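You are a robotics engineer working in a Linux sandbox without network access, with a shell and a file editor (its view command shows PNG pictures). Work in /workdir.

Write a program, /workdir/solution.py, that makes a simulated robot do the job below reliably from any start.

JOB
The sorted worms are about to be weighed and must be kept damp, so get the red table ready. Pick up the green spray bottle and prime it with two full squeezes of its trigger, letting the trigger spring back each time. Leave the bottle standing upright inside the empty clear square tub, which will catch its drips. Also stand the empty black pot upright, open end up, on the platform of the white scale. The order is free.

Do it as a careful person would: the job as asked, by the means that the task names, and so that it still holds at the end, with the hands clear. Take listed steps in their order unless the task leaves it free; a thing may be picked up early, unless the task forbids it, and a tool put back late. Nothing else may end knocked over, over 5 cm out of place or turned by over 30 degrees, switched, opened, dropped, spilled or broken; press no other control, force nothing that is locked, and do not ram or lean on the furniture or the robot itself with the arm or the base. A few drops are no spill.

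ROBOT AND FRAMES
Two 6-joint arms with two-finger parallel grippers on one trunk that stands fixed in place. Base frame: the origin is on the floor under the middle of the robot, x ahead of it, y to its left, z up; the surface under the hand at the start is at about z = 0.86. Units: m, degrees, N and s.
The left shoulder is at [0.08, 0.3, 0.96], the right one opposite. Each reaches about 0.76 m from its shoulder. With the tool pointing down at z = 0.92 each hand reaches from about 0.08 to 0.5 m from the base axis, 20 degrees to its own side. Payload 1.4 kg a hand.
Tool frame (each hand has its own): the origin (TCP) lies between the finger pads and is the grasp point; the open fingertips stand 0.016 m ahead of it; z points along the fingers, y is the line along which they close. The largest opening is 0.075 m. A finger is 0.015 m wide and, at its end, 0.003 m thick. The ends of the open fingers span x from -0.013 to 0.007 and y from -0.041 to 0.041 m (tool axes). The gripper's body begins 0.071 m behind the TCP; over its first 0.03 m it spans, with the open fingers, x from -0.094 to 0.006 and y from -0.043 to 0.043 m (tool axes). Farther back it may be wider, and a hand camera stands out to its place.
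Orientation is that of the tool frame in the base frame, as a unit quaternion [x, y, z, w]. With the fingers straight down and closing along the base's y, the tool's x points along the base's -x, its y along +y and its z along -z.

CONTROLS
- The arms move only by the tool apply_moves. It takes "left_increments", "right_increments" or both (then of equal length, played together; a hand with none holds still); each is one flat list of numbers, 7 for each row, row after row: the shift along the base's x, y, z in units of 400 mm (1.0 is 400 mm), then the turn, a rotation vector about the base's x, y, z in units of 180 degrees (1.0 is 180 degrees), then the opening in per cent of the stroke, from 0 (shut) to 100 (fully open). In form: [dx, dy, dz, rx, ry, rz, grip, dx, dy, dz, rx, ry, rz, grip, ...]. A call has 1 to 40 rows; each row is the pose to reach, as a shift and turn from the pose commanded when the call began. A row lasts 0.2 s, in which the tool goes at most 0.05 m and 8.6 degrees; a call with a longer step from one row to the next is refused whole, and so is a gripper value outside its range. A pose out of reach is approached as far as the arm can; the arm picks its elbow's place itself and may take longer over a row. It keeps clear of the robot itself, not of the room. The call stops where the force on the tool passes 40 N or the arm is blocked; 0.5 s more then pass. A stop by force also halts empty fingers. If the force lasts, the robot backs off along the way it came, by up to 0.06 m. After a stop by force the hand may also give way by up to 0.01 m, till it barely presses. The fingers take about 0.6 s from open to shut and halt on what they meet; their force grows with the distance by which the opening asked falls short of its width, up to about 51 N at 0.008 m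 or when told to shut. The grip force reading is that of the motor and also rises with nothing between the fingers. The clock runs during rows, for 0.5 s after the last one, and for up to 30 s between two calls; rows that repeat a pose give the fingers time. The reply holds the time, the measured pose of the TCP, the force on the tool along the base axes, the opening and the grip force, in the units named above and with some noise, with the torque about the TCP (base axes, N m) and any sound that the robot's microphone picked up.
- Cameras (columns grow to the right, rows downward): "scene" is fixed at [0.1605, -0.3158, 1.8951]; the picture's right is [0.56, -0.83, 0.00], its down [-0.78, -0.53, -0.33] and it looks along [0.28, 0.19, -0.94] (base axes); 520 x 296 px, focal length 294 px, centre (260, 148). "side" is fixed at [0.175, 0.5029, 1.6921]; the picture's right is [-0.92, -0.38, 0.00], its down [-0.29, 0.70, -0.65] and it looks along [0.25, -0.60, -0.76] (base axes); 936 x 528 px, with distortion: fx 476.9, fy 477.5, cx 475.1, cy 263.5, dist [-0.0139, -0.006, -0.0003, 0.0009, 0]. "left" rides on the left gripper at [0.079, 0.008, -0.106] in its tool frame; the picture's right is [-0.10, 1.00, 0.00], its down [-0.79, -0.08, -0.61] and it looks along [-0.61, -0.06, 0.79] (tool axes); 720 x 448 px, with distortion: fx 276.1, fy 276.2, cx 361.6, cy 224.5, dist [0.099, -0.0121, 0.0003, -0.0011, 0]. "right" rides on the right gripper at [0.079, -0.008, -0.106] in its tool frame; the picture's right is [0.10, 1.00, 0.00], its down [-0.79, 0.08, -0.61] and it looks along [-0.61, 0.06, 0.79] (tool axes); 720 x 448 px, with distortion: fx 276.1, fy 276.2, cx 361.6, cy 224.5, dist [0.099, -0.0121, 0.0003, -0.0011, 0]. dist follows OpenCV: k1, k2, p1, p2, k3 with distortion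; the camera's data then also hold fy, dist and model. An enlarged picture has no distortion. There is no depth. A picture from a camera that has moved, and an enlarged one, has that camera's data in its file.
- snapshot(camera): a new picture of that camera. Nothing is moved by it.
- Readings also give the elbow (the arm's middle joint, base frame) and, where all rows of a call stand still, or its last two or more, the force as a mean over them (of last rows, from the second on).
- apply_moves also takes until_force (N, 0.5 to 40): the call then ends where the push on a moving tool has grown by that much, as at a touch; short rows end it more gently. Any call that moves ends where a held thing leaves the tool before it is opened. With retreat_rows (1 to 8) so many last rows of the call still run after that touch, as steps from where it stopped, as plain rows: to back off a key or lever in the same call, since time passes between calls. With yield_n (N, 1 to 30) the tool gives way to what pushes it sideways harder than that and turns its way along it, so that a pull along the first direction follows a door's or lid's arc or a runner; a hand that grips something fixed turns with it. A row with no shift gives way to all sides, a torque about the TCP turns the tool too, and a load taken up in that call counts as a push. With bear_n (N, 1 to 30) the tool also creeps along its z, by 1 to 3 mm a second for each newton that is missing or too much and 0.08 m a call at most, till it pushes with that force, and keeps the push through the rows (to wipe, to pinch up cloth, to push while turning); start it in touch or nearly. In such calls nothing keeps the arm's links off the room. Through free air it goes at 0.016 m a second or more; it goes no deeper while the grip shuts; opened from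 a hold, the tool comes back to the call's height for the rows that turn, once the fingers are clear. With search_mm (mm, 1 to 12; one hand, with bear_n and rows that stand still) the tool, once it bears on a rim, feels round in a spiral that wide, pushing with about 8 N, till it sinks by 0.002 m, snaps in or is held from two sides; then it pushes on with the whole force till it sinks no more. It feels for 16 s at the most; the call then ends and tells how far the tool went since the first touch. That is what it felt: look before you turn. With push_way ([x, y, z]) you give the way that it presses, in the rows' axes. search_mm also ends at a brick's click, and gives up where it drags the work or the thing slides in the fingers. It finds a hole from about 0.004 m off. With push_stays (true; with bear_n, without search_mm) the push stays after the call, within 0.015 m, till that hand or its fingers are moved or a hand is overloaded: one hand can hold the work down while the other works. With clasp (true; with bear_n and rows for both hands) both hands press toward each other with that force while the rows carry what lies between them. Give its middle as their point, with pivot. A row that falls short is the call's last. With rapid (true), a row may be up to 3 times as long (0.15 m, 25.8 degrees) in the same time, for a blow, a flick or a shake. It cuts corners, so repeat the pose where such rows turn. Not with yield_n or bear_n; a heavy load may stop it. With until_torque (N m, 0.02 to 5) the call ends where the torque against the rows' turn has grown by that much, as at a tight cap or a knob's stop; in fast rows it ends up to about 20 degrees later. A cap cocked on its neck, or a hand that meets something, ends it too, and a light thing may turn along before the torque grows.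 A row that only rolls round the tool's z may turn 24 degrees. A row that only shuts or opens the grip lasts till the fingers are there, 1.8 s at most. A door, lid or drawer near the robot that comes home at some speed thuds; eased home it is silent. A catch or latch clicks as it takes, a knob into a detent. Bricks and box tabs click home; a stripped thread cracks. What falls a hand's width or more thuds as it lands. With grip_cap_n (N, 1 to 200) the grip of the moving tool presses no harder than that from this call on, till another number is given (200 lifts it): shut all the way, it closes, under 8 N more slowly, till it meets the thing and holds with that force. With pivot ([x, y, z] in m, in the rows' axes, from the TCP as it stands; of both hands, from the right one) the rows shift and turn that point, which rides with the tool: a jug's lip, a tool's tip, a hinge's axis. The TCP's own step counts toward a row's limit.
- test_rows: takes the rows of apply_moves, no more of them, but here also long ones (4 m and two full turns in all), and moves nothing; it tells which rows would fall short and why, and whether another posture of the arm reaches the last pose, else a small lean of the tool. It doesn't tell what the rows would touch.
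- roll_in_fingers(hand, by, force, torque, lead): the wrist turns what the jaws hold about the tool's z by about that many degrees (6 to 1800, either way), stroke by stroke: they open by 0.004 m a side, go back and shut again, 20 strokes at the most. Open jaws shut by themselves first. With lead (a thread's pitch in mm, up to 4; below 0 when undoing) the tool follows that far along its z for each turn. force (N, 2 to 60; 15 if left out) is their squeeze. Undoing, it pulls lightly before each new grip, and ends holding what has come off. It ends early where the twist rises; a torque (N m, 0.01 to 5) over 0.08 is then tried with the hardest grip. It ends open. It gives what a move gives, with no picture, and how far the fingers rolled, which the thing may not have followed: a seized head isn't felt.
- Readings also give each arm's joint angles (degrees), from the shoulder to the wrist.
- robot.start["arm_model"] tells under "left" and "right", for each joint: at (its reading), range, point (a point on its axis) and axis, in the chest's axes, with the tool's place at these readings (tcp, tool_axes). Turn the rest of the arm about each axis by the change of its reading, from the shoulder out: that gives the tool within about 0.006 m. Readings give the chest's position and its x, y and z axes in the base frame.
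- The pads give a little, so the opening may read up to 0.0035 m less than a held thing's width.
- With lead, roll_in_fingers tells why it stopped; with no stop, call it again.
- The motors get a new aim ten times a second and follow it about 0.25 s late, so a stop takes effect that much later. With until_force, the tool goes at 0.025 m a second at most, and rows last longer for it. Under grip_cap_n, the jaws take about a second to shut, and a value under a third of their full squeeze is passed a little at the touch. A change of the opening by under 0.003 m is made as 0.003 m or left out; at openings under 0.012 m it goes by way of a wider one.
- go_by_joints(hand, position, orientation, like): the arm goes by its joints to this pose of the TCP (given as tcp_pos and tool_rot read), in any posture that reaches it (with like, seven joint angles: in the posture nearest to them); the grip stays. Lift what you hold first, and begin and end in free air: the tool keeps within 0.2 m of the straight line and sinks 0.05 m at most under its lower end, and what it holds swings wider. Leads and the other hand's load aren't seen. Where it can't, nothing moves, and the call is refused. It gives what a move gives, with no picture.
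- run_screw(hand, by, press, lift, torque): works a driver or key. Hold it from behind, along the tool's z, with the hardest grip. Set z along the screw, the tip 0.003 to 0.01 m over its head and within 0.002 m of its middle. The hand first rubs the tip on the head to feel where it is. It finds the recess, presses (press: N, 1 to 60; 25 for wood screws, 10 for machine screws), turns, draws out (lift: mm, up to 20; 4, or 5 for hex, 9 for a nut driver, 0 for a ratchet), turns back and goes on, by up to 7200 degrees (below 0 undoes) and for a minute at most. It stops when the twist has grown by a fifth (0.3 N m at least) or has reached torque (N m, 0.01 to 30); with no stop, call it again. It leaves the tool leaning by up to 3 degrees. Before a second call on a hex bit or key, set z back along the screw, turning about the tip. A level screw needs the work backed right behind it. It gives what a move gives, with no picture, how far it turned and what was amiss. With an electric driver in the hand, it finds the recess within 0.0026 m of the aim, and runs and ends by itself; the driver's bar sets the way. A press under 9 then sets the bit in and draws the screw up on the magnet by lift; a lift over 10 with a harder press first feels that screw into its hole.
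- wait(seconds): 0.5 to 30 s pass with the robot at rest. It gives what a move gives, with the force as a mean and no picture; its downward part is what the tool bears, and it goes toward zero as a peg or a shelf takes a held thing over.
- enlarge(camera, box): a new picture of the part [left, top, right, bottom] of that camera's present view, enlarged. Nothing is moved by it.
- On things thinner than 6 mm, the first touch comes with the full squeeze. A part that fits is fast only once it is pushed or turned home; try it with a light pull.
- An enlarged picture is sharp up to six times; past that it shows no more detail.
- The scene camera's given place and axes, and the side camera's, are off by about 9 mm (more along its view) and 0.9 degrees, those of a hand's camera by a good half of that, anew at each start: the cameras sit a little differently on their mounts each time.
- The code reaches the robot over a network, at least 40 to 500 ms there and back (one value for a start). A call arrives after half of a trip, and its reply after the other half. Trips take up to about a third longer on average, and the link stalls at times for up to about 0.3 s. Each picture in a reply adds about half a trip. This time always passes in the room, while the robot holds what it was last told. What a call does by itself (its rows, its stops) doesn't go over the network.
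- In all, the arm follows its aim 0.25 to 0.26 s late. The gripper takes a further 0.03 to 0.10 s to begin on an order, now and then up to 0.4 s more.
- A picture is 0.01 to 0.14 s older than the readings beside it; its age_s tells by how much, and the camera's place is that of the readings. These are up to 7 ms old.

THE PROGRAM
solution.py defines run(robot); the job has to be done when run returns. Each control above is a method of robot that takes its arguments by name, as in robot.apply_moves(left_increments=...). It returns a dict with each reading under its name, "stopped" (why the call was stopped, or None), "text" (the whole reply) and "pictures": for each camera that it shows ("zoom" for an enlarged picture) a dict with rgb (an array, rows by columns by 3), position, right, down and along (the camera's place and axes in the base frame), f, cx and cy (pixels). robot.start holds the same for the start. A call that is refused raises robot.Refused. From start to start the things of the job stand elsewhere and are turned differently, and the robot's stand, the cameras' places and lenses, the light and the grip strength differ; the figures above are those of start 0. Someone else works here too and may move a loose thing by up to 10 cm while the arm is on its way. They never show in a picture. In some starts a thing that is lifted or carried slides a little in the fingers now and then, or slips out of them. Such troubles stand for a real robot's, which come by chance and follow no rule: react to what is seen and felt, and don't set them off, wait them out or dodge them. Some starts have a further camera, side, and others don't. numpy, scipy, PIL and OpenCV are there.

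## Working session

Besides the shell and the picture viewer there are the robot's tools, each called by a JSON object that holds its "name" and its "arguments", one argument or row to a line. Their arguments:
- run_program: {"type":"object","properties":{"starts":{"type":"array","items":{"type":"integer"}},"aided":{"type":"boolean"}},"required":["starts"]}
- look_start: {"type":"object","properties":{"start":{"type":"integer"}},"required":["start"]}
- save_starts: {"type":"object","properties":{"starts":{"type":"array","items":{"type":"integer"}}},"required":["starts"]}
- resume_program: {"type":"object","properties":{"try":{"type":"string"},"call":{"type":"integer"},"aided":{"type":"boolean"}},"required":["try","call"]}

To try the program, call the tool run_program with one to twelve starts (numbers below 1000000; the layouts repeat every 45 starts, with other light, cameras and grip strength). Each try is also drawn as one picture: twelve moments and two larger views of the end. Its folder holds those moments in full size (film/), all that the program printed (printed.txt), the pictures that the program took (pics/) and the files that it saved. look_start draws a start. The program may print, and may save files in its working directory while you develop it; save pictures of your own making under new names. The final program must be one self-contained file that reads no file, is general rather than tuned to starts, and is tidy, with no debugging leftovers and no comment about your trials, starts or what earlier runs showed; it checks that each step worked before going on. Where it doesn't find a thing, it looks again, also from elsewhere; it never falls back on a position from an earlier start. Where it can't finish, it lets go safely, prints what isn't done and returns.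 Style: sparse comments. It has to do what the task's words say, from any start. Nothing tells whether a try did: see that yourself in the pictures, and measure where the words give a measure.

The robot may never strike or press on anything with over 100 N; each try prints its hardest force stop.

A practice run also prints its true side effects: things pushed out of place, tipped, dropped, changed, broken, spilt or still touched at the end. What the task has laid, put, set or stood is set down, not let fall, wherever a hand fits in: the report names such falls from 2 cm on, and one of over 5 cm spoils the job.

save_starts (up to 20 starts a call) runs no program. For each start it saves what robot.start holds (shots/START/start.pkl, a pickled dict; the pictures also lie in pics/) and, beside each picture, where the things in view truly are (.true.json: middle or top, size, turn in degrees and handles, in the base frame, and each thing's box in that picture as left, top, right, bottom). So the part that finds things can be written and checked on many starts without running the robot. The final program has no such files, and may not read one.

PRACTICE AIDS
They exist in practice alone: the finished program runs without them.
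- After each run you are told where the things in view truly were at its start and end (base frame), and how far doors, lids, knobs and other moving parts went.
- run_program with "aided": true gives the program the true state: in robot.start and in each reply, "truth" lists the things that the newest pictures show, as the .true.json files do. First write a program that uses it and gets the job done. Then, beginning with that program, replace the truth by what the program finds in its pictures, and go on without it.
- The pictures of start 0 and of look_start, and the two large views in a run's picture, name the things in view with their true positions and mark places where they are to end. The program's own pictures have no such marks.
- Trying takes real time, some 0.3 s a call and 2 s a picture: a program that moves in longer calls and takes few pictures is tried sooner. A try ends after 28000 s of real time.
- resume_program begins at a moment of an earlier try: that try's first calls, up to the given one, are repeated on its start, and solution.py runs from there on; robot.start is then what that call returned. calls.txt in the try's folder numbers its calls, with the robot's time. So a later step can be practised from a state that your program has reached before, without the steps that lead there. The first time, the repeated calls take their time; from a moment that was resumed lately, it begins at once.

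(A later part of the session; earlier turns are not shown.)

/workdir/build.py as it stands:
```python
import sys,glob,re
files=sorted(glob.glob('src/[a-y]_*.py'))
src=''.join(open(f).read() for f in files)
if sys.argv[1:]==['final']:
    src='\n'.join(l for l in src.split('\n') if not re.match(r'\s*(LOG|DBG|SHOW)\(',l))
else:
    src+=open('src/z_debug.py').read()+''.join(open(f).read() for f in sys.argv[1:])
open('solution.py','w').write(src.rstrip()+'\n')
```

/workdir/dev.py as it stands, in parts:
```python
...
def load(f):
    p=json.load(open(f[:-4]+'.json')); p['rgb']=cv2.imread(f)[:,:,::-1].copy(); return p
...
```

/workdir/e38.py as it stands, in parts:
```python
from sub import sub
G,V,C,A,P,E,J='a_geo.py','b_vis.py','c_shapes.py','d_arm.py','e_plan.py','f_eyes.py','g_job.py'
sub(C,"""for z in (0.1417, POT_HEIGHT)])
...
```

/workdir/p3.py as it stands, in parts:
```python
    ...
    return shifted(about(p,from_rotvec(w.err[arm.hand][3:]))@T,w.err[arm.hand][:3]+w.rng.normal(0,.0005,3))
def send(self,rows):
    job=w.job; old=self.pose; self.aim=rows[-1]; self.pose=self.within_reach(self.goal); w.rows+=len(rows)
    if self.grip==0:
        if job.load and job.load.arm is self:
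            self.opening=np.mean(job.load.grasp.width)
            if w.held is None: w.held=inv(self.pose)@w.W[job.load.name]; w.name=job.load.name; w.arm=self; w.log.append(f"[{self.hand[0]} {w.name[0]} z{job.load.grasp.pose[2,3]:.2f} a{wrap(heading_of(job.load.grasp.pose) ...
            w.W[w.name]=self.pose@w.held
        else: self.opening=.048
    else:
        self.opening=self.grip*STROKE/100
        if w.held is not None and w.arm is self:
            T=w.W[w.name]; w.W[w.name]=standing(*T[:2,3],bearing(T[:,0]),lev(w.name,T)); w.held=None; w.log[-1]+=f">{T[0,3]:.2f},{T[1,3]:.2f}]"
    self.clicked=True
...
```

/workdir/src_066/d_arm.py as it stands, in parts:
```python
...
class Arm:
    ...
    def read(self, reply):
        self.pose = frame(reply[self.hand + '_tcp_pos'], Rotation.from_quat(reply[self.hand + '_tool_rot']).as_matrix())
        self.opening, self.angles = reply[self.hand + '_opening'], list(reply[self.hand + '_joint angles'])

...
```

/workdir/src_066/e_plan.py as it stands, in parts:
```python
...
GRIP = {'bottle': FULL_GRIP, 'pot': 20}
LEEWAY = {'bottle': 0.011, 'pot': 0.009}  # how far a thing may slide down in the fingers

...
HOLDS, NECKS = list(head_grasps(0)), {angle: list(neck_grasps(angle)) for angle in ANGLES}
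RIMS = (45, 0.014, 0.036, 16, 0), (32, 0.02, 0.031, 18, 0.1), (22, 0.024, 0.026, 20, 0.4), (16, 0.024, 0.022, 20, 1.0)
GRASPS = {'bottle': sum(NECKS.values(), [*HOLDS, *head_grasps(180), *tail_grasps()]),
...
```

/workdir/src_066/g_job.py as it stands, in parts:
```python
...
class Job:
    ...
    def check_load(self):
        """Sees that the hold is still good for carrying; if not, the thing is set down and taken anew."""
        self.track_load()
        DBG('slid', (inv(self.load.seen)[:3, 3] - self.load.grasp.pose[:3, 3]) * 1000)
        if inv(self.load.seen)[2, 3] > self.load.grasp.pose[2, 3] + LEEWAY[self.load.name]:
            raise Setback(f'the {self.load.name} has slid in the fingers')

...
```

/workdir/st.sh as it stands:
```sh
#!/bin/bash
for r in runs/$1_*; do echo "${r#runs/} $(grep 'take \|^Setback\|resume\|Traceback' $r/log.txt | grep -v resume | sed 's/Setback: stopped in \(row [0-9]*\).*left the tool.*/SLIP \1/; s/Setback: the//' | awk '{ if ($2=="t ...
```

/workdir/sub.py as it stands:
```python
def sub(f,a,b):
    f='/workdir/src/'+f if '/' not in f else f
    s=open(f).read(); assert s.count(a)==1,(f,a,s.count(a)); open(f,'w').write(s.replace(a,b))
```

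{"name": "run_program", "arguments": {
  "starts": [176,180,185,181],
  "aided": true
}}

```text
start 176: the program ran to its end; ended at 393 s after 285 calls; force stops 0; side effects: none; picture: runs/067_start176/film.png
truly, at the start (base frame, m): water mister middle [0.692, -0.162, 0.972], turned 112.0 degrees; water mister trigger middle [0.704, -0.19, 1.04], turned to -0.0 degrees (shut 0.0, open 20.0); weigh tub top [0.514, -0.289, 0.864], turned -93.0 degrees; black pot middle [0.454, 0.336, 0.936], turned -180.0 degrees; scale platform top [0.477, 0.069, 0.889], turned -25.0 degrees; clear weighing tub middle [0.514, -0.289, 0.899], turned -93.0 degrees; scale power key middle [0.365, 0.02, 0.882], slid to -0.0 (shut 0.0, open 0.002); scale middle [0.467, 0.048, 0.875], turned -25.0 degrees; tare key middle [0.511, -0.049, 0.882], slid to -0.0 (shut 0.0, open 0.002)
truly, at the end (base frame, m): water mister middle [0.692, -0.162, 0.972], turned 112.0 degrees; water mister trigger middle [0.704, -0.19, 1.04], turned to -0.0 degrees (shut 0.0, open 20.0); weigh tub top [0.514, -0.289, 0.864], turned -93.0 degrees; black pot middle [0.604, 0.41, 0.936], turned 151.0 degrees; scale platform top [0.477, 0.069, 0.889], turned -25.0 degrees
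truly, parts that move: water mister trigger turns from 0 (shut) to 20 (open) degrees: -0 at the start, -0 to -0 on the way, -0 at the end; scale power key slides from 0 (shut) to 2 (open) mm: -0 at the start, -0 to -0 on the way, -0 at the end; tare key slides from 0 (shut) to 2 (open) mm: -0 at the start, -0 to -0 on the way, -0 at the end
392s observe {bottle:(0.690,-0.157,0.862 y-67 t0) pot:(0.610,0.411,0.862 y-2 t0) scale:(0.470,0.047,0.866 y-25 t0) tub:(0.514,-0.292,0.863 y-2 t0)} {pot:2}
32,31,18 open 10.6>10.6 tilt 0>1 rel [-1. -1. -1.] seen dz -2>-2 turn 0
22,27,10 open 13.2>10.9 tilt 0>11 rel [  9. -12. -12.] seen dz 3>3 turn 13
22,27,17 open 12.5>10.9 tilt 0>3 rel [ 2. -3. -4.] seen dz 9>9 turn 4
22,26,26 open 11.6>11.6 tilt 7>7 rel [-0.  0. -1.] seen dz 7>6 turn 1
16,22,10 open 14.5>13.9 tilt 0>1 rel [ 1. -0. -3.] seen dz 5>5 turn 2
16,22,3 open 16.8>16.5 tilt 0>11 rel [-11. -13. -11.] seen dz 1>4 turn 11
16,23,14 open 13.9>12.5 tilt 0>7 rel [ 0. -9. -7.] seen dz 2>5 turn 7
16,23,7 open 16.8>16.8 tilt 0>1 rel [-1. -0. -1.] seen dz 1>1 turn 1

start 180: the program ran to its end; ended at 379 s after 279 calls; force stops 0; side effects: none; picture: runs/067_start180/film.png
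truly, at the start (base frame, m): water mister middle [0.727, -0.163, 0.972], turned -95.0 degrees; water mister trigger middle [0.73, -0.132, 1.04], turned to -0.0 degrees (shut 0.0, open 20.0); weigh tub top [0.421, -0.44, 0.864], turned -55.0 degrees; black pot middle [0.512, 0.267, 0.936], turned -154.0 degrees; scale platform top [0.487, 0.019, 0.889], turned -61.0 degrees; clear weighing tub middle [0.421, -0.44, 0.899], turned -55.0 degrees; tare key middle [0.446, -0.097, 0.882], slid to -0.0 (shut 0.0, open 0.002); scale power key middle [0.367, 0.044, 0.882], slid to -0.0 (shut 0.0, open 0.002); scale middle [0.466, 0.007, 0.875], turned -61.0 degrees
truly, at the end (base frame, m): water mister middle [0.727, -0.163, 0.972], turned -95.0 degrees; water mister trigger middle [0.73, -0.132, 1.04], turned to -0.0 degrees (shut 0.0, open 20.0); weigh tub top [0.421, -0.44, 0.864], turned -55.0 degrees; black pot middle [0.604, 0.283, 0.936], turned 124.0 degrees; scale platform top [0.487, 0.019, 0.889], turned -61.0 degrees; clear weighing tub middle [0.421, -0.44, 0.899], turned -55.0 degrees
truly, parts that move: water mister trigger turns from 0 (shut) to 20 (open) degrees: -0 at the start, -0 to -0 on the way, -0 at the end; tare key slides from 0 (shut) to 2 (open) mm: -0 at the start, -0 to -0 on the way, -0 at the end; scale power key slides from 0 (shut) to 2 (open) mm: -0 at the start, -0 to -0 on the way, -0 at the end; small lamp turns from -30 (shut) to 30 (open) degrees: 0 at the start, 0 to 0 on the way, 0 at the end
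378s observe {bottle:(0.724,-0.176,0.860 y85 t0) pot:(0.600,0.278,0.859 y-10 t0) scale:(0.462,0.003,0.860 y-61 t0) tub:(0.416,-0.444,0.859 y35 t0)} {pot:2}
32,31,18 open 10.2>10.2 tilt 0>0 rel [-0.  0. -1.] seen dz -0>-0 turn 0
22,27,10 open 12.9>12.9 tilt 0>1 rel [1. 1. 1.] seen dz 3>2 turn 0
22,27,17 open 12.3>11.7 tilt 0>2 rel [ 1. -2. -3.] seen dz -3>-0 turn 2
(22, 0.024, 0.026, 26) stopped in row 6 (left hand): the held thing left the tool; the commanded pose is now the measured one
16,22,10 open 14.4>14.1 tilt 0>0 rel [-1.  1. -2.] seen dz 2>1 turn 1
16,22,3 open 15.9>14.4 tilt 1>2 rel [ 4. -2. -3.] seen dz -0>-0 turn 2
16,23,14 open 16.5>16.5 tilt 0>1 rel [-0. -1. -2.] seen dz 3>3 turn 1
16,23,7 open 16.8>16.5 tilt 0>6 rel [-6. -5. -7.] seen dz 3>4 turn 6

start 185: the program ran to its end; ended at 399 s after 278 calls; force stops 0; side effects: none; picture: runs/067_start185/film.png
truly, at the start (base frame, m): water mister middle [0.626, -0.136, 0.972], turned 75.0 degrees; water mister trigger middle [0.618, -0.166, 1.04], turned to -0.0 degrees (shut 0.0, open 20.0); weigh tub top [0.391, -0.211, 0.864], turned 142.0 degrees; black pot middle [0.413, 0.162, 0.936], turned 82.0 degrees; scale platform top [0.641, 0.07, 0.889], turned 150.0 degrees; clear weighing tub middle [0.391, -0.211, 0.899], turned 142.0 degrees; tare key middle [0.617, 0.191, 0.882], slid to -0.0 (shut 0.0, open 0.002); scale middle [0.653, 0.091, 0.875], turned 150.0 degrees; scale power key middle [0.757, 0.11, 0.882], slid to -0.0 (shut 0.0, open 0.002)
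truly, at the end (base frame, m): water mister middle [0.626, -0.136, 0.972], turned 75.0 degrees; water mister trigger middle [0.618, -0.166, 1.04], turned to -0.0 degrees (shut 0.0, open 20.0); weigh tub top [0.391, -0.211, 0.864], turned 142.0 degrees; black pot middle [0.485, 0.162, 0.936], turned 53.0 degrees; scale platform top [0.641, 0.07, 0.889], turned 150.0 degrees
truly, parts that move: water mister trigger turns from 0 (shut) to 20 (open) degrees: -0 at the start, -0 to -0 on the way, -0 at the end; tare key slides from 0 (shut) to 2 (open) mm: -0 at the start, -0 to -0 on the way, -0 at the end; scale power key slides from 0 (shut) to 2 (open) mm: -0 at the start, -0 to -0 on the way, -0 at the end; small lamp turns from -30 (shut) to 30 (open) degrees: 0 at the start, 0 to 0 on the way, 0 at the end; big lamp turns from -30 (shut) to 30 (open) degrees: -0 at the start, -0 to -0 on the way, -0 at the end
398s observe {bottle:(0.621,-0.125,0.860 y-105 t0) pot:(0.483,0.159,0.859 y5 t0) scale:(0.648,0.088,0.858 y150 t0) tub:(0.390,-0.208,0.857 y52 t0)} {pot:2}
32,31,18 open 9.4>9.4 tilt 3>3 rel [-0. -0. -0.] seen dz -1>-0 turn 1
(22, 0.03, 0.027, 10) stopped in row 6 (left hand): the held thing left the tool; the commanded pose is now the measured one
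22,27,17 open 13.0>9.2 tilt 0>12 rel [ 18. -10. -11.] seen dz 1>3 turn 13
22,26,26 open 11.7>11.7 tilt 0>1 rel [-1.  2. -0.] seen dz 4>6 turn 1
16,22,10 open 13.3>13.3 tilt 0>0 rel [ 0. -0. -1.] seen dz -0>-0 turn 0
(16, 0.024, 0.022, 3) stopped in row 6 (left hand): the held thing left the tool; the commanded pose is now the measured one
16,23,14 open 13.1>9.9 tilt 0>14 rel [ 14. -14. -13.] seen dz 3>3 turn 17
16,23,7 open 15.7>15.7 tilt 0>0 rel [-0.  1. -1.] seen dz -1>-1 turn 0

start 181: the program ran to its end; ended at 407 s after 308 calls; force stops 0; side effects: none; picture: runs/067_start181/film.png
truly, at the start (base frame, m): water mister middle [0.824, -0.174, 0.972], turned -100.0 degrees; water mister trigger middle [0.83, -0.143, 1.04], turned to -0.0 degrees (shut 0.0, open 20.0); weigh tub top [0.535, -0.436, 0.864], turned 11.0 degrees; black pot middle [0.481, 0.341, 0.936], turned -45.0 degrees; scale platform top [0.713, 0.089, 0.889], turned 105.0 degrees; clear weighing tub middle [0.535, -0.436, 0.899], turned 11.0 degrees
truly, at the end (base frame, m): water mister middle [0.824, -0.174, 0.972], turned -100.0 degrees; water mister trigger middle [0.83, -0.143, 1.04], turned to -0.0 degrees (shut 0.0, open 20.0); weigh tub top [0.535, -0.436, 0.864], turned 11.0 degrees; black pot middle [0.558, 0.352, 0.936], turned -56.0 degrees; scale platform top [0.713, 0.089, 0.889], turned 105.0 degrees
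truly, parts that move: water mister trigger turns from 0 (shut) to 20 (open) degrees: -0 at the start, -0 to -0 on the way, -0 at the end; tare key slides from 0 (shut) to 2 (open) mm: -0 at the start, -0 to -0 on the way, -0 at the end; scale power key slides from 0 (shut) to 2 (open) mm: -0 at the start, -0 to -0 on the way, -0 at the end
407s observe {bottle:(0.808,-0.192,0.860 y80 t0) pot:(0.545,0.347,0.859 y13 t0) scale:(0.722,0.088,0.860 y104 t0) tub:(0.515,-0.446,0.860 y10 t0)} {pot:2}
32,31,18 open 9.9>9.9 tilt 1>1 rel [-1.  0.  0.] seen dz -4>-5 turn 0
22,27,10 open 13.6>13.3 tilt 0>1 rel [-0. -0. -1.] seen dz 0>-0 turn 2
22,27,17 open 13.1>12.6 tilt 1>2 rel [-0. -1. -1.] seen dz -1>-2 turn 2
22,26,26 open 11.6>11.6 tilt 4>4 rel [-0.  1. -1.] seen dz 1>1 turn 1
16,22,10 open 15.1>12.8 tilt 0>8 rel [  4. -10.  -8.] seen dz -0>0 turn 7
16,22,3 open 18.0>17.0 tilt 2>1 rel [ 1.  0. -2.] seen dz 0>1 turn 2
16,23,14 open 15.3>9.5 tilt 1>19 rel [ 15. -19. -22.] seen dz 2>6 turn 23
16,23,7 open 16.8>16.7 tilt 1>6 rel [-5. -7. -6.] seen dz 2>5 turn 6
```

```bash
cd /workdir && grep "truth black\|take \|shut\|let go\|parked\|lower\|load " runs/067_start176/log.txt | cut -c1-110 | head -90
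```

```text
15s parked left [ 1.   0.9 -0.5]
    truth black [0.454, 0.336, 0.936] -180.0 0 [0.86, 1.013]
23s parked right [ 1.9  0.8 -1.3]
38s take pot left z0.134 a0 p30
53s shut 0.0106
    truth black [0.456, 0.335, 0.936] 179.0 0 [0.86, 1.013]
53s load 0.0106 [-2.5  0.8  3.4] [-0.7 -4.8  7.4]
    truth black [0.456, 0.333, 0.969] 178.0 1 [0.892, 1.047]
56s load 0.0106 [-0.5  0.2 -0.1] [-0.2 -0.1 -0. ]
64s lower -6 [ 3.2 -0.3  3.4] [-0.1 -1.7 -0.3]
65s lower -14 [6.4 0.2 2.2] [ 0.2 -2.9 -0.2]
68s let go [0.5 0.6 0.8]
75s parked left [1.2 2.6 2.8]
    truth black [0.469, 0.337, 0.936] 171.0 0 [0.86, 1.013]
81s take pot left z0.137 a0 p22
95s shut 0.0132
    truth black [0.482, 0.339, 0.937] 159.0 0 [0.86, 1.013]
95s load 0.0132 [ 1.4 -2.  -3. ] [ 0.3  1.2 -9.1]
    truth black [0.492, 0.328, 0.959] 155.0 11 [0.866, 1.052]
98s load 0.0109 [ 0.3  0.7 -0. ] [-10.3  -8.4  -1.9]
105s lower -6 [ 0.1 -1.4 -3.2] [-0.6 -0.1 -0.2]
107s lower -14 [ 2.1 -0.8 -4.7] [-0.6 -1.1  0.1]
108s lower -22 [ 3.2  0.6 -4.5] [-0.2 -2.3  0.4]
111s let go [0.4 0.6 1. ]
118s parked left [0.5 1.5 1.5]
    truth black [0.479, 0.341, 0.936] 165.0 0 [0.86, 1.013]
124s take pot left z0.136 a0 p21
139s shut 0.0125
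    truth black [0.492, 0.34, 0.937] 155.0 0 [0.86, 1.013]
139s load 0.0125 [ 2.3 -1.7 -8.5] [-0.6 -3.2 -6. ]
    truth black [0.494, 0.337, 0.967] 153.0 3 [0.885, 1.048]
143s load 0.0109 [1.1 0.3 0.3] [-2.8 -1.9 -1.2]
149s lower -6 [-1.8  0.9 -5.6] [-0.3  0.5 -0.3]
151s lower -14 [ 1.1  1.  -7.4] [-0.4 -0.7 -0.2]
152s lower -22 [ 2.9  0.8 -8.4] [-0.5 -2.  -0.1]
154s lower -30 [ 6.1  0.7 -9.4] [-0.6 -3.3  0.2]
156s let go [0.1 0.4 0.7]
163s parked left [ 0.4  2.2 -3.6]
    truth black [0.489, 0.344, 0.936] 160.0 0 [0.86, 1.013]
169s take pot left z0.137 a0 p20
185s shut 0.0116
    truth black [0.5, 0.346, 0.942] 154.0 7 [0.858, 1.026]
185s load 0.0116 [ 0.7 -3.8 -7.3] [ 6.9  1.5 -2.6]
    truth black [0.5, 0.346, 0.975] 153.0 7 [0.89, 1.059]
188s load 0.0116 [-0.   0.2  0.8] [-0.4 -0.7  0. ]
194s lower -6 [ 0.3 -1.1 -1.4] [-0.4 -0.2 -0.3]
196s lower -14 [ 1.8 -0.4 -1.1] [-0.1 -1.5 -0.2]
197s lower -22 [ 3.7  0.4 -1.1] [ 0.2 -2.8 -0.1]
200s let go [-0.4 -0.1  0.8]
207s parked left [ 0.9 -2.5 -3.1]
    truth black [0.511, 0.346, 0.936] 156.0 0 [0.86, 1.013]
212s take pot left z0.140 a0 p16
226s shut 0.0145
    truth black [0.515, 0.352, 0.937] 153.0 0 [0.86, 1.014]
226s load 0.0145 [-0.6  3.1 -4.4] [ 0.3  2.1 -2.7]
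    truth black [0.517, 0.352, 0.968] 152.0 1 [0.89, 1.046]
229s load 0.0139 [ 0.3 -0.2 -0.2] [-0.4 -0.7 -1.7]
237s lower -6 [1.4 0.6 0.7] [ 0.  -1.4 -0. ]
238s lower -14 [2.7 0.4 1.1] [ 0.1 -2.5  0.2]
241s let go [0.1 1.  0.8]
248s parked left [-0.5 -2.4 -4.5]
    truth black [0.526, 0.35, 0.936] 157.0 0 [0.86, 1.013]
253s take pot left z0.140 a0 p16
    truth black [0.565, 0.405, 0.936] 157.0 0 [0.86, 1.013]
    truth black [0.564, 0.405, 0.936] 158.0 0 [0.86, 1.013]
281s shut 0.0168
    truth black [0.561, 0.408, 0.937] 164.0 0 [0.86, 1.013]
281s load 0.0168 [-1.8  3.3 -1.2] [ 0.6  0.9 -0.3]
    truth black [0.55, 0.396, 0.957] 166.0 11 [0.866, 1.048]
284s load 0.0165 [-0.5 -0.1 -3.8] [-8.9  6.   1.9]
290s lower -6 [0.1 1.5 2.9] [-0.2 -0.9  0.3]
291s lower -14 [2.4 1.5 3.2] [ 0.2 -2.2  0.2]
294s let go [0.  0.6 1.5]
301s parked left [ 0.4 -2.3 -3.1]
    truth black [0.575, 0.406, 0.936] 159.0 0 [0.86, 1.013]
306s take pot left z0.139 a0 p16
    truth black [0.574, 0.406, 0.936] 159.0 0 [0.86, 1.013]
328s shut 0.0139
    truth black [0.58, 0.405, 0.937] 155.0 0 [0.86, 1.013]
328s load 0.0139 [ 1.5 -3.2 -3.3] [ 0.3  1.5 -4.6]
    truth black [0.58, 0.395, 0.96] 154.0 7 [0.873, 1.047]
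331s load 0.0125 [ 0.2  0.3 -3.6] [-6.3  1.7  0.7]
336s lower -6 [-1.   1.4 -1. ] [-0.7 -0.3  0. ]
338s lower -14 [ 0.7  1.2 -1.4] [-0.2 -1.3  0.1]
339s lower -22 [ 2.7  1.7 -0.8] [ 0.1 -2.8  0.1]
342s let go [0.1 0.6 1.6]
349s parked left [-0.2 -2.  -4.4]
    truth black [0.593, 0.409, 0.936] 155.0 0 [0.86, 1.013]
354s take pot left z0.139 a0 p16
    truth black [0.593, 0.408, 0.936] 155.0 0 [0.86, 1.013]
```

```bash
cd /workdir && python3 - <<'EOF'
from sub import sub
sub('e_plan.py',"(22, 0.024, 0.026, 20, 0.4), (16, 0.024, 0.022, 20, 1.0)","(22, 0.024, 0.026, 24, 0.4), (16, 0.024, 0.022, 10, 1.0)")
sub('e_plan.py',"LEEWAY = {'bottle': 0.011, 'pot': 0.009}  # how far a thing may slide down in the fingers","LEEWAY = 0.011  # how far a thing may slide down in the fingers")
sub('g_job.py',"LEEWAY[self.load.name]","LEEWAY")
s=open('p3.py').read().replace("def send(self,rows):","def send(self,rows,**k):"); open('p3.py','w').write(s)
EOF
cp /tmp/par.txt /tmp/par_old.txt; cat p2.py | head -30; timeout 570 ./par.sh p3.py 0 42
```

```text
from dev import *
def desc(arm,g,T):
    P=T@g.pose; return f"{arm.hand[0]} z{g.pose[2,3]:.2f} a{wrap(heading_of(g.pose)):.0f} h{wrap(heading_of(P)-bearing(P[:3,3]-arm.base)):.0f}"
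LAY=[n for n in SHOTS if n<45 and n not in(5,19,35,39) or n==50]
def case(seed):
    if seed<len(LAY): return LAY[seed],layout(LAY[seed])
    rng=np.random.default_rng(seed); n=LAY[seed%len(LAY)]
    while True:
        W={k:shifted(T,np.r_[rng.normal(0,.012,2),0]) for k,T in layout(n).items()}
        if seed>=2*len(LAY): W['bottle']=turned(W['bottle'],rng.uniform(0,360))
        if clearance(np.array([[*W['bottle'][:3,3],.04]]),obstacles(W,'bottle'))>.02: return n,W
if __name__=='__main__':
  for seed in eval(sys.argv[1]):
    n,W=case(seed)
    t0=time.time(); r=Fake(n); L,R=Arm(r,'left'),Arm(r,'right'); d=W['bottle'][:3,3]-R.base
    s=f"d{norm(d[:2]):.2f} al{wrap(bearing(W['bottle'][:,0])-bearing(d)):4.0f}"; ok=False
    for k in range(7):
        w=ways_to_take([R],W,'bottle',HOLDS)
        if w and w[0][0]<2.5: ok=True; break
        tg=turning_targets(R,W); c,arm,g=best_transfer([L,R],W,'bottle',tg,True)
        if arm is None: s+=' NONE'; break
        s+=f' [{c:.1f} '+desc(arm,g,W['bottle']); P=W['bottle']@g.pose; B=obstacles(W,'bottle'); W['bottle']=best_place(arm,'bottle',g,inv(g.pose),W,tg,True)[1]; s+=f" >{W['bottle'][0,3]:.2f},{W['bottle'][1,3]:.2f},{bearing(W['bottle'][:,0]):.0f}]"; sl=arm.route(P,W['bottle']@g.pose,B,placed(inv(g.pose),THINGS['bottle'].balls),level=True); s+='' if sl else '^CARRY' if arm.route(P,shifted(W['bottle']@g.pose,.03*UP),B,placed(inv(g.pose),THINGS['bottle'].balls)) else '^NOROUTE'; arm.misses.append(P)
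    if ok:
        g=w[0][2]; load=placed(inv(g.pose),THINGS['bottle'].balls); c,T,p=priming_place(L,R,inv(g.pose),W)
        if T is None: s+=' NOPRIME'; ok=False
        else:
            sl=R.route(W['bottle']@g.pose,standing(*T[:2,3],bearing(T[:,0]))@g.pose,obstacles(W,'bottle'),load,level=True)
            s+=f' prime {c:.1f} {T[2,3]-TABLE:.2f} {"slid" if sl else "CARRY"}'
            c,T=best_place(R,'bottle',g,inv(g.pose),W,tub_targets(W),False); s+=f' tub {c:.1f}'
            if T is None: ok=False
```

```bash
cd /workdir && cat /tmp/a.txt /tmp/b.txt | sort -n | sed 's/\[r b[^]]*\]/B/g; s/\[l b[^]]*\]/b/g' | cut -c1-200; pgrep -f p3.py
```

```text
0 0 19s B B [l p z0.13 a3>0.48,0.02] OK 
1 1 21s B B [l p z0.14 a1>0.71,0.12] OK 
2 2 29s !3mm:approach B B [l p z0.13 a3>0.59,0.09] [l p z0.13 a3>0.59,0.07] OK 
3 3 32s B B B [l p z0.13 a2>0.64,0.08] OK 
4 4 24s B B [l p z0.14 a1>0.70,0.12] OK 
5 6 22s b B [l p z0.14 a-14>0.78,0.15] OK 
6 7 22s b B [l p z0.13 a3>0.63,0.22] OK 
7 8 16s B B [l p z0.13 a2>0.54,-0.06] OK 
8 9 18s b B [l p z0.13 a3>0.63,0.37] OK 
9 10 15s B B [l p z0.13 a3>0.46,0.07] OK 
10 11 16s B B [l p z0.13 a3>0.60,0.14] OK 
11 12 8s B [l p z0.14 a1>0.67,0.04] OK 
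12 13 30s B b B [l p z0.13 a3>0.54,0.11] OK 
13 14 6s B [l p z0.13 a2>0.65,0.10] OK 
14 15 28s B B B [l p z0.13 a3>0.53,0.04] OK 
15 16 19s B B [l p z0.13 a3>0.50,-0.04] OK 
16 17 22s B B [l p z0.13 a3>0.45,-0.12] OK 
17 18 22s B B [l p z0.13 a2>0.68,0.23] OK 
18 20 20s b B [l p z0.13 a2>0.66,0.14] OK 
19 21 8s B [l p z0.14 a1>0.65,-0.03] OK 
20 22 9s B [l p z0.13 a3>0.63,0.18] OK 
21 23 47s B B B [l p z0.13 a-2>0.69,0.15] OK 
22 24 13s B B [l p z0.13 a2>0.63,0.08] OK 
23 25 9s B [l p z0.13 a2>0.65,0.06] OK 
24 26 21s B B [l p z0.13 a2>0.66,0.07] OK 
25 27 21s B B [l p z0.13 a3>0.44,0.05] OK 
26 28 11s B [l p z0.14 a1>0.70,0.02] OK 
27 29 21s B B [l p z0.13 a3>0.45,0.10] OK 
28 30 38s B B B [l p z0.13 a3>0.48,-0.00] OK 
29 31 14s B B [l p z0.13 a3>0.50,0.07] OK 
30 32 11s B [l p z0.14 a14>0.75,0.01] OK 
31 33 17s B B [l p z0.14 a1>0.68,0.05] OK 
32 34 23s B B [l p z0.14 a1>0.76,0.10] OK 
33 36 25s B B [l p z0.13 a2>0.52,-0.11] OK 
34 37 43s B B B [l p z0.14 a-1>0.76,0.10] OK 
35 38 36s B b B [l p z0.13 a2>0.66,0.08] OK 
36 40 15s B B [l p z0.13 a27>0.51,0.08] OK 
37 41 20s B B [l p z0.13 a3>0.47,0.07] OK 
38 42 23s B B [l p z0.14 a1>0.75,0.17] OK 
39 43 34s B B [l p z0.14 a1>0.74,0.06] OK 
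40 44 23s b B [l p z0.14 a-1>0.75,0.14] OK 
41 50 26s B B [l p z0.13 a2>0.64,0.07] OK 
```

```bash
cd /workdir && python3 build.py && rm -rf src_066 && cp -r src src_068
```

```text
(no output)
```

{"name": "run_program", "arguments": {
  "starts": [177,178,183,186,134,141,37,107]
}}

```text
start 177: the program ran to its end; ended at 471 s after 247 calls; force stops 0; side effects: none; picture: runs/068_start177/film.png
truly, at the start (base frame, m): water mister middle [0.668, -0.107, 0.972], turned -67.0 degrees; water mister trigger middle [0.656, -0.079, 1.04], turned to -0.0 degrees (shut 0.0, open 20.0); weigh tub top [0.5, -0.358, 0.864], turned -9.0 degrees; black pot middle [0.525, 0.303, 0.936], turned -59.0 degrees; scale platform top [0.765, 0.174, 0.889], turned -6.0 degrees; clear weighing tub middle [0.5, -0.358, 0.899], turned -9.0 degrees; scale power key middle [0.675, 0.091, 0.882], slid to -0.0 (shut 0.0, open 0.002)
truly, at the end (base frame, m): water mister middle [0.508, -0.354, 0.976], turned -151.0 degrees; water mister trigger middle [0.535, -0.339, 1.044], turned to -0.0 degrees (shut 0.0, open 20.0); weigh tub top [0.501, -0.358, 0.864], turned -9.0 degrees; black pot middle [0.745, 0.171, 0.966], turned -48.0 degrees; scale platform top [0.765, 0.174, 0.889], turned -6.0 degrees
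truly, parts that move: water mister trigger turns from 0 (shut) to 20 (open) degrees: -0 at the start, -0 to 20 on the way, -0 at the end; scale power key slides from 0 (shut) to 2 (open) mm: -0 at the start, -0 to -0 on the way, -0 at the end; tare key slides from 0 (shut) to 2 (open) mm: -0 at the start, -0 to -0 on the way, -0 at the end; small lamp turns from -30 (shut) to 30 (open) degrees: 0 at the start, 0 to 0 on the way, 0 at the end; small lamp knob turns from 0 (shut) to 90 (open) degrees: 90 at the start, 90 to 90 on the way, 90 at the end
The job is done.

start 178: the program ran to its end; ended at 346 s after 229 calls; force stops 0; side effects: none; picture: runs/068_start178/film.png
truly, at the start (base frame, m): water mister middle [0.71, -0.11, 0.972], turned -92.0 degrees; water mister trigger middle [0.711, -0.079, 1.04], turned to -0.0 degrees (shut 0.0, open 20.0); weigh tub top [0.504, -0.191, 0.864], turned -31.0 degrees; black pot middle [0.485, 0.377, 0.936], turned 115.0 degrees; scale platform top [0.757, 0.077, 0.889], turned 100.0 degrees; clear weighing tub middle [0.504, -0.191, 0.899], turned -31.0 degrees
truly, at the end (base frame, m): water mister middle [0.517, -0.168, 0.976], turned -130.0 degrees; water mister trigger middle [0.536, -0.144, 1.044], turned to -0.0 degrees (shut 0.0, open 20.0); weigh tub top [0.505, -0.19, 0.864], turned -31.0 degrees; black pot middle [0.757, 0.091, 0.966], turned 116.0 degrees; scale platform top [0.757, 0.077, 0.889], turned 100.0 degrees
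truly, parts that move: water mister trigger turns from 0 (shut) to 20 (open) degrees: -0 at the start, -0 to 20 on the way, -0 at the end; scale power key slides from 0 (shut) to 2 (open) mm: -0 at the start, -0 to -0 on the way, -0 at the end; tare key slides from 0 (shut) to 2 (open) mm: -0 at the start, -0 to -0 on the way, -0 at the end; small lamp turns from -30 (shut) to 30 (open) degrees: 0 at the start, 0 to 0 on the way, 0 at the end
The job is done.

start 183: the program ran to its end; ended at 625 s after 360 calls; force stops 0; side effects: none; picture: runs/068_start183/film.png
truly, at the start (base frame, m): water mister middle [0.744, -0.107, 0.972], turned 8.0 degrees; water mister trigger middle [0.713, -0.111, 1.04], turned to -0.0 degrees (shut 0.0, open 20.0); weigh tub top [0.462, -0.33, 0.864], turned -96.0 degrees; black pot middle [0.383, 0.167, 0.936], turned 9.0 degrees; scale platform top [0.652, 0.076, 0.889], turned 98.0 degrees; clear weighing tub middle [0.462, -0.33, 0.899], turned -96.0 degrees
truly, at the end (base frame, m): water mister middle [0.464, -0.323, 0.976], turned -150.0 degrees; water mister trigger middle [0.49, -0.307, 1.044], turned to -0.0 degrees (shut 0.0, open 20.0); weigh tub top [0.463, -0.33, 0.864], turned -95.0 degrees; black pot middle [0.655, 0.076, 0.966], turned -34.0 degrees
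truly, parts that move: water mister trigger turns from 0 (shut) to 20 (open) degrees: -0 at the start, -0 to 20 on the way, -0 at the end; scale power key slides from 0 (shut) to 2 (open) mm: -0 at the start, -0 to -0 on the way, -0 at the end; small lamp turns from -30 (shut) to 30 (open) degrees: 0 at the start, 0 to 0 on the way, 0 at the end; tare key slides from 0 (shut) to 2 (open) mm: -0 at the start, -0 to -0 on the way, -0 at the end
The job is done.

start 186: the program ran to its end; ended at 372 s after 194 calls; force stops 0; side effects: none; picture: runs/068_start186/film.png
truly, at the start (base frame, m): water mister middle [0.653, -0.07, 0.972], turned -39.0 degrees; water mister trigger middle [0.63, -0.05, 1.04], turned to -0.0 degrees (shut 0.0, open 20.0); weigh tub top [0.512, -0.291, 0.864], turned 109.0 degrees; black pot middle [0.443, 0.186, 0.936], turned 96.0 degrees; scale platform top [0.778, 0.149, 0.889], turned -99.0 degrees; clear weighing tub middle [0.512, -0.291, 0.899], turned 109.0 degrees; scale power key middle [0.699, 0.243, 0.882], slid to -0.0 (shut 0.0, open 0.002); tare key middle [0.674, 0.083, 0.882], slid to -0.0 (shut 0.0, open 0.002)
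truly, at the end (base frame, m): water mister middle [0.519, -0.286, 0.976], turned -137.0 degrees; water mister trigger middle [0.541, -0.265, 1.044], turned to -0.0 degrees (shut 0.0, open 20.0); weigh tub top [0.513, -0.291, 0.864], turned 109.0 degrees; black pot middle [0.785, 0.141, 0.966], turned 59.0 degrees
truly, parts that move: water mister trigger turns from 0 (shut) to 20 (open) degrees: -0 at the start, -0 to 20 on the way, -0 at the end; scale power key slides from 0 (shut) to 2 (open) mm: -0 at the start, -0 to -0 on the way, -0 at the end; tare key slides from 0 (shut) to 2 (open) mm: -0 at the start, -0 to -0 on the way, -0 at the end; small lamp turns from -30 (shut) to 30 (open) degrees: 0 at the start, 0 to 0 on the way, 0 at the end
The job is done.

start 134: the program ran to its end; ended at 571 s after 285 calls; force stops 0; side effects: none; picture: runs/068_start134/film.png
truly, at the start (base frame, m): water mister middle [0.671, -0.084, 0.972], turned 109.0 degrees; water mister trigger middle [0.681, -0.113, 1.04], turned to -0.0 degrees (shut 0.0, open 20.0); weigh tub top [0.481, -0.261, 0.864], turned 132.0 degrees; black pot middle [0.451, 0.362, 0.936], turned 146.0 degrees; scale platform top [0.772, 0.118, 0.889], turned 155.0 degrees; clear weighing tub middle [0.481, -0.261, 0.899], turned 132.0 degrees; tare key middle [0.737, 0.236, 0.882], slid to -0.0 (shut 0.0, open 0.002); scale middle [0.782, 0.139, 0.875], turned 155.0 degrees
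truly, at the end (base frame, m): water mister middle [0.482, -0.252, 0.976], turned -139.0 degrees; water mister trigger middle [0.505, -0.232, 1.044], turned to -0.0 degrees (shut 0.0, open 20.0); weigh tub top [0.482, -0.261, 0.864], turned 132.0 degrees; black pot middle [0.785, 0.131, 0.966], turned -166.0 degrees
truly, parts that move: water mister trigger turns from 0 (shut) to 20 (open) degrees: -0 at the start, -0 to 20 on the way, -0 at the end; tare key slides from 0 (shut) to 2 (open) mm: -0 at the start, -0 to -0 on the way, -0 at the end; scale power key slides from 0 (shut) to 2 (open) mm: -0 at the start, -0 to -0 on the way, -0 at the end; small lamp turns from -30 (shut) to 30 (open) degrees: 0 at the start, 0 to 0 on the way, 0 at the end; small lamp knob turns from 0 (shut) to 90 (open) degrees: 90 at the start, 90 to 90 on the way, 90 at the end
The job is done.

start 141: the program ran to its end; ended at 374 s after 215 calls; force stops 0; side effects: none; picture: runs/068_start141/film.png
truly, at the start (base frame, m): water mister middle [0.653, -0.07, 0.972], turned -39.0 degrees; water mister trigger middle [0.63, -0.05, 1.04], turned to -0.0 degrees (shut 0.0, open 20.0); weigh tub top [0.512, -0.291, 0.864], turned 109.0 degrees; black pot middle [0.443, 0.186, 0.936], turned 96.0 degrees; scale platform top [0.778, 0.149, 0.889], turned -99.0 degrees; clear weighing tub middle [0.512, -0.291, 0.899], turned 109.0 degrees; scale power key middle [0.699, 0.243, 0.882], slid to -0.0 (shut 0.0, open 0.002); tare key middle [0.674, 0.083, 0.882], slid to -0.0 (shut 0.0, open 0.002)
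truly, at the end (base frame, m): water mister middle [0.525, -0.294, 0.976], turned -139.0 degrees; water mister trigger middle [0.548, -0.273, 1.044], turned to -0.0 degrees (shut 0.0, open 20.0); weigh tub top [0.512, -0.291, 0.864], turned 109.0 degrees; black pot middle [0.78, 0.153, 0.966], turned 44.0 degrees
truly, parts that move: water mister trigger turns from 0 (shut) to 20 (open) degrees: -0 at the start, -0 to 20 on the way, -0 at the end; scale power key slides from 0 (shut) to 2 (open) mm: -0 at the start, -0 to -0 on the way, -0 at the end; tare key slides from 0 (shut) to 2 (open) mm: -0 at the start, -0 to -0 on the way, -0 at the end; small lamp turns from -30 (shut) to 30 (open) degrees: 0 at the start, 0 to 0 on the way, 0 at the end
The job is done.

start 37: the program ran to its end; ended at 493 s after 252 calls; force stops 0; side effects: none; picture: runs/068_start37/film.png
truly, at the start (base frame, m): water mister middle [0.717, -0.109, 0.972], turned 26.0 degrees; water mister trigger middle [0.69, -0.122, 1.04], turned to -0.0 degrees (shut 0.0, open 20.0); weigh tub top [0.51, -0.158, 0.864], turned 97.0 degrees; black pot middle [0.447, 0.321, 0.936], turned -153.0 degrees; scale platform top [0.767, 0.089, 0.889], turned 78.0 degrees; clear weighing tub middle [0.51, -0.158, 0.899], turned 97.0 degrees; scale middle [0.79, 0.084, 0.875], turned 78.0 degrees; tare key middle [0.874, 0.149, 0.882], slid to -0.0 (shut 0.0, open 0.002)
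truly, at the end (base frame, m): water mister middle [0.523, -0.149, 0.976], turned -109.0 degrees; water mister trigger middle [0.533, -0.12, 1.044], turned to -0.0 degrees (shut 0.0, open 20.0); weigh tub top [0.51, -0.157, 0.864], turned 96.0 degrees; black pot middle [0.782, 0.083, 0.966], turned -124.0 degrees; scale platform top [0.767, 0.089, 0.889], turned 78.0 degrees
truly, parts that move: water mister trigger turns from 0 (shut) to 20 (open) degrees: -0 at the start, -0 to 20 on the way, -0 at the end; tare key slides from 0 (shut) to 2 (open) mm: -0 at the start, -0 to -0 on the way, -0 at the end; scale power key slides from 0 (shut) to 2 (open) mm: -0 at the start, -0 to -0 on the way, -0 at the end; small lamp turns from -30 (shut) to 30 (open) degrees: 0 at the start, 0 to 0 on the way, 0 at the end; big lamp turns from -30 (shut) to 30 (open) degrees: -0 at the start, -0 to -0 on the way, -0 at the end
The job is done.

start 107: the program ran to its end; ended at 310 s after 175 calls; force stops 0; side effects: none; picture: runs/068_start107/film.png
truly, at the start (base frame, m): water mister middle [0.738, -0.252, 0.972], turned -55.0 degrees; water mister trigger middle [0.721, -0.227, 1.04], turned to -0.0 degrees (shut 0.0, open 20.0); weigh tub top [0.492, -0.448, 0.864], turned 81.0 degrees; black pot middle [0.386, 0.142, 0.936], turned 88.0 degrees; scale platform top [0.428, -0.129, 0.889], turned 93.0 degrees; scale middle [0.451, -0.127, 0.875], turned 93.0 degrees; clear weighing tub middle [0.492, -0.448, 0.899], turned 81.0 degrees; scale power key middle [0.524, -0.205, 0.882], slid to -0.0 (shut 0.0, open 0.002); tare key middle [0.516, -0.043, 0.882], slid to -0.0 (shut 0.0, open 0.002)
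truly, at the end (base frame, m): water mister middle [0.499, -0.443, 0.976], turned -159.0 degrees; water mister trigger middle [0.528, -0.432, 1.044], turned to -0.0 degrees (shut 0.0, open 20.0); black pot middle [0.425, -0.136, 0.966], turned 97.0 degrees; scale platform top [0.428, -0.129, 0.889], turned 93.0 degrees
truly, parts that move: water mister trigger turns from 0 (shut) to 20 (open) degrees: -0 at the start, -0 to 20 on the way, -0 at the end; scale power key slides from 0 (shut) to 2 (open) mm: -0 at the start, -0 to -0 on the way, -0 at the end; tare key slides from 0 (shut) to 2 (open) mm: -0 at the start, -0 to -0 on the way, -0 at the end; small lamp turns from -30 (shut) to 30 (open) degrees: 0 at the start, 0 to 0 on the way, 0 at the end
The job is done.
```

```bash
cd /workdir; ./st.sh 068; for s in 177 178 183 186 134 141 37 107; do echo "== $s"; awk '/take pot/{f=1} f' runs/068_start$s/log.txt | grep "take \|shut\|load \|slid\|low \|Setback" | cut -c1-100; done
```

```text
068_start107 rb14,a-110 rb20,a0 lp13,a0  | The job is done.
068_start134 lb14,a10 rb20,a0 lp13,a75 [ pot has slid in the fingers] lp13,a75 [ pot does not come down] lp13,a-15  | The job is done.
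068_start141 lb20,a-180 [SLIP row 30] lb14,a-90 rb20,a0 lp13,a0  | The job is done.
068_start177 rb14,a-90 rb20,a0 lp13,a-15 [SLIP row 6] lp13,a-15  | The job is done.
068_start178 rb14,a-30 rb20,a0 lp13,a45 [SLIP row 6] lp13,a0  | The job is done.
068_start183 rb20,a-180 rb14,a100 rb20,a0 [ bottle has slid in the fingers] rb20,a0 [SLIP row 9] rb20,a0 [SLIP row 9] rb20,a0 lp13,a0  | The job is done.
068_start186 lb20,a-180 rb20,a0 lp13,a-15  | The job is done.
068_start37 rb14,a120 rb14,a80 rb20,a0 lp13,a0  | The job is done.
== 177
310s take pot left z0.137 a-15 p20
343s shut 0.0121
343s load 0.0121 [ 0.2 -1.4 -4.4] [0.1 2.6 0.3]
343s slid [-2.3  2.6  5.3]
346s load 0.0112 [ 0.7 -0.1 -1. ] [-1.6  0.   0.4]
346s slid [-3.   2.7  6.3]
Setback: stopped in row 6 (left hand): the held thing left the tool; the commanded pose is now the m
386s take pot left z0.137 a-15 p20
410s shut 0.0134
410s load 0.0134 [ 1.1  3.8 -1.8] [-0.3  1.3 -0.9]
410s slid [-2.6 -4.1  0.8]
413s load 0.0133 [-1.2  0.6 -0.1] [0.2 0.  1.4]
413s slid [-1.4 -4.8  0.8]
423s load 0.0133 [-0.2  0.2 -0.1] [0.  0.2 0.4]
440s load 0.0133 [ 0.8 -0.1  1.5] [ 0.3 -0.6  0.2]
440s low 0.001498
== 178
254s take pot left z0.137 a45 p20
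269s shut 0.0127
269s load 0.0127 [-2.5  4.2 -2.6] [-1.7 -1.6 -1.4]
269s slid [-1.1 -4.6  1.4]
Setback: stopped in row 6 (left hand): the held thing left the tool; the commanded pose is now the m
290s take pot left z0.137 a0 p20
306s shut 0.0118
306s load 0.0118 [1.  5.  7.4] [-2.1 -4.4 -5.3]
306s slid [-2.3 -2.  -7.3]
309s load 0.0118 [1.2 0.4 0.5] [-0.2  0.8  0.8]
309s slid [-3.5 -2.4 -7.8]
317s load 0.0118 [  1.5   0.3 -10.2] [-1.7  3.8  3.8]
324s load 0.0118 [ 0.7 -0.2 -0.2] [ 0.1  0.  -1.1]
324s low 0.003067
== 183
548s take pot left z0.134 a0 p30
571s shut 0.0095
571s load 0.0095 [-3.8  4.8  1.3] [ 1.  -5.2  4.6]
571s slid [ 2.3 -1.6 -1.3]
574s load 0.0095 [ 0.9  0.5 -0.4] [-0.1  0.2  1.6]
574s slid [ 1.4 -2.2 -0.9]
583s load 0.0091 [-0.4 -0.3 -0.4] [ 0.4  0.1 -0.8]
594s load 0.0091 [ 1.1  0.2 -0.5] [ 0.2 -0.1  1.6]
594s low 0.002457
== 186
290s take pot left z0.137 a-15 p20
314s shut 0.011
314s load 0.011 [-1.   2.2  2.6] [-5.5 -6.7  5.3]
314s slid [ 0.5 -2.9 -0.9]
317s load 0.0099 [ 0.8 -0.4 -0.4] [-4.1  1.2 -1.3]
317s slid [-0.4 -2.5 -0.4]
326s load 0.0096 [-0.2 -0.5  0.7] [-0.3 -0.4 -0.3]
340s load 0.0096 [-0.1  0.5 -1.8] [0.8 0.8 0.5]
340s low 0.004217
== 134
298s take pot left z0.137 a75 p20
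322s shut 0.0122
322s load 0.0122 [-6.1  2.  -2.7] [-0.7  0.7  0.1]
322s slid [ 3.2 -5.3  0.5]
326s load 0.0083 [ 10.1   0.5 -12.6] [0.5 6.7 6.9]
326s slid [-6.9 -5.8 13.1]
Setback: the pot has slid in the fingers
365s take pot left z0.137 a75 p20
396s shut 0.0097
396s load 0.0097 [ 2.1 -2.7 -6.7] [ 6.8  2.1 -3.1]
396s slid [-1.3  2.1  4.4]
400s load 0.0094 [-0.4 -0.2  0.1] [1.4 3.1 1.5]
400s slid [-1.   2.3  4.3]
412s load 0.0076 [ 5.9  3.1 -8.3] [ 7.  11.3 18.5]
424s load 0.0054 [-0.2  0.6 -2.9] [-19.   -9.5   0.9]
424s low 0.04656
430s load 0.0054 [0.  0.7 0. ] [-0.3 -0.8 -1. ]
430s low 0.02311
Setback: the pot does not come down
480s take pot left z0.137 a-15 p20
511s shut 0.0101
511s load 0.0101 [-1.9  0.5 -3.7] [-0.5 -6.4 -6.3]
511s slid [0.8 1.4 4. ]
515s load 0.0101 [0.4 0.2 0.7] [-0.  -0.3  0.5]
515s slid [0.4 1.2 3.2]
524s load 0.0101 [4.8 2.3 0.3] [-3.8  7.1 10.2]
536s load 0.0101 [-0.   0.5 -0.4] [-0.4  0.1  0.6]
536s low 0.002151
== 141
302s take pot left z0.137 a0 p20
324s shut 0.0115
324s load 0.0115 [-1.3  2.  -0.8] [-2.2 -7.6  5.9]
324s slid [ 1.  -2.6 -0.8]
327s load 0.0115 [ 0.3 -0.6  0.9] [-0.2 -0.8 -0.4]
327s slid [ 0.6 -2.  -1.7]
335s load 0.0115 [-1.2 -0.6 -0.2] [ 0.2 -0.2 -1.1]
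347s load 0.0113 [-0.6  0.7 -1.5] [0.6 0.8 0.1]
347s low 0.003643
== 37
399s take pot left z0.137 a0 p20
428s shut 0.0122
428s load 0.0122 [ 1.8  0.6 -0.2] [-3.4 -1.1  3.2]
428s slid [-2.2 -3.3 -0.1]
432s load 0.0122 [ 1.2 -0.4 -0.8] [-0.2 -0.1 -2.3]
432s slid [-3.4 -3.   0.7]
443s load 0.0119 [ 0.7  0.2 -0.3] [-0.4  0.2 -0.2]
462s load 0.0119 [ 0.3 -0.1 -0.1] [ 0.2  0.  -0.3]
462s low 0.001548
== 107
244s take pot left z0.131 a0 p43
263s shut 0.0081
263s load 0.0081 [1.6 0.  1.1] [-1.3 -0.4  5.1]
263s slid [-1.9 -0.5  0.1]
266s load 0.0081 [ 0.3 -0.3  0.1] [ 0.2  0.1 -0. ]
266s slid [-2.2 -0.3  0. ]
275s load 0.0078 [ 1.5 -1.2 -4.3] [ 1.9 -3.   0.1]
284s load 0.007 [ 0.7 -0.4 -1.1] [-0.4 -0.2 -0.2]
284s low 0.00172
```

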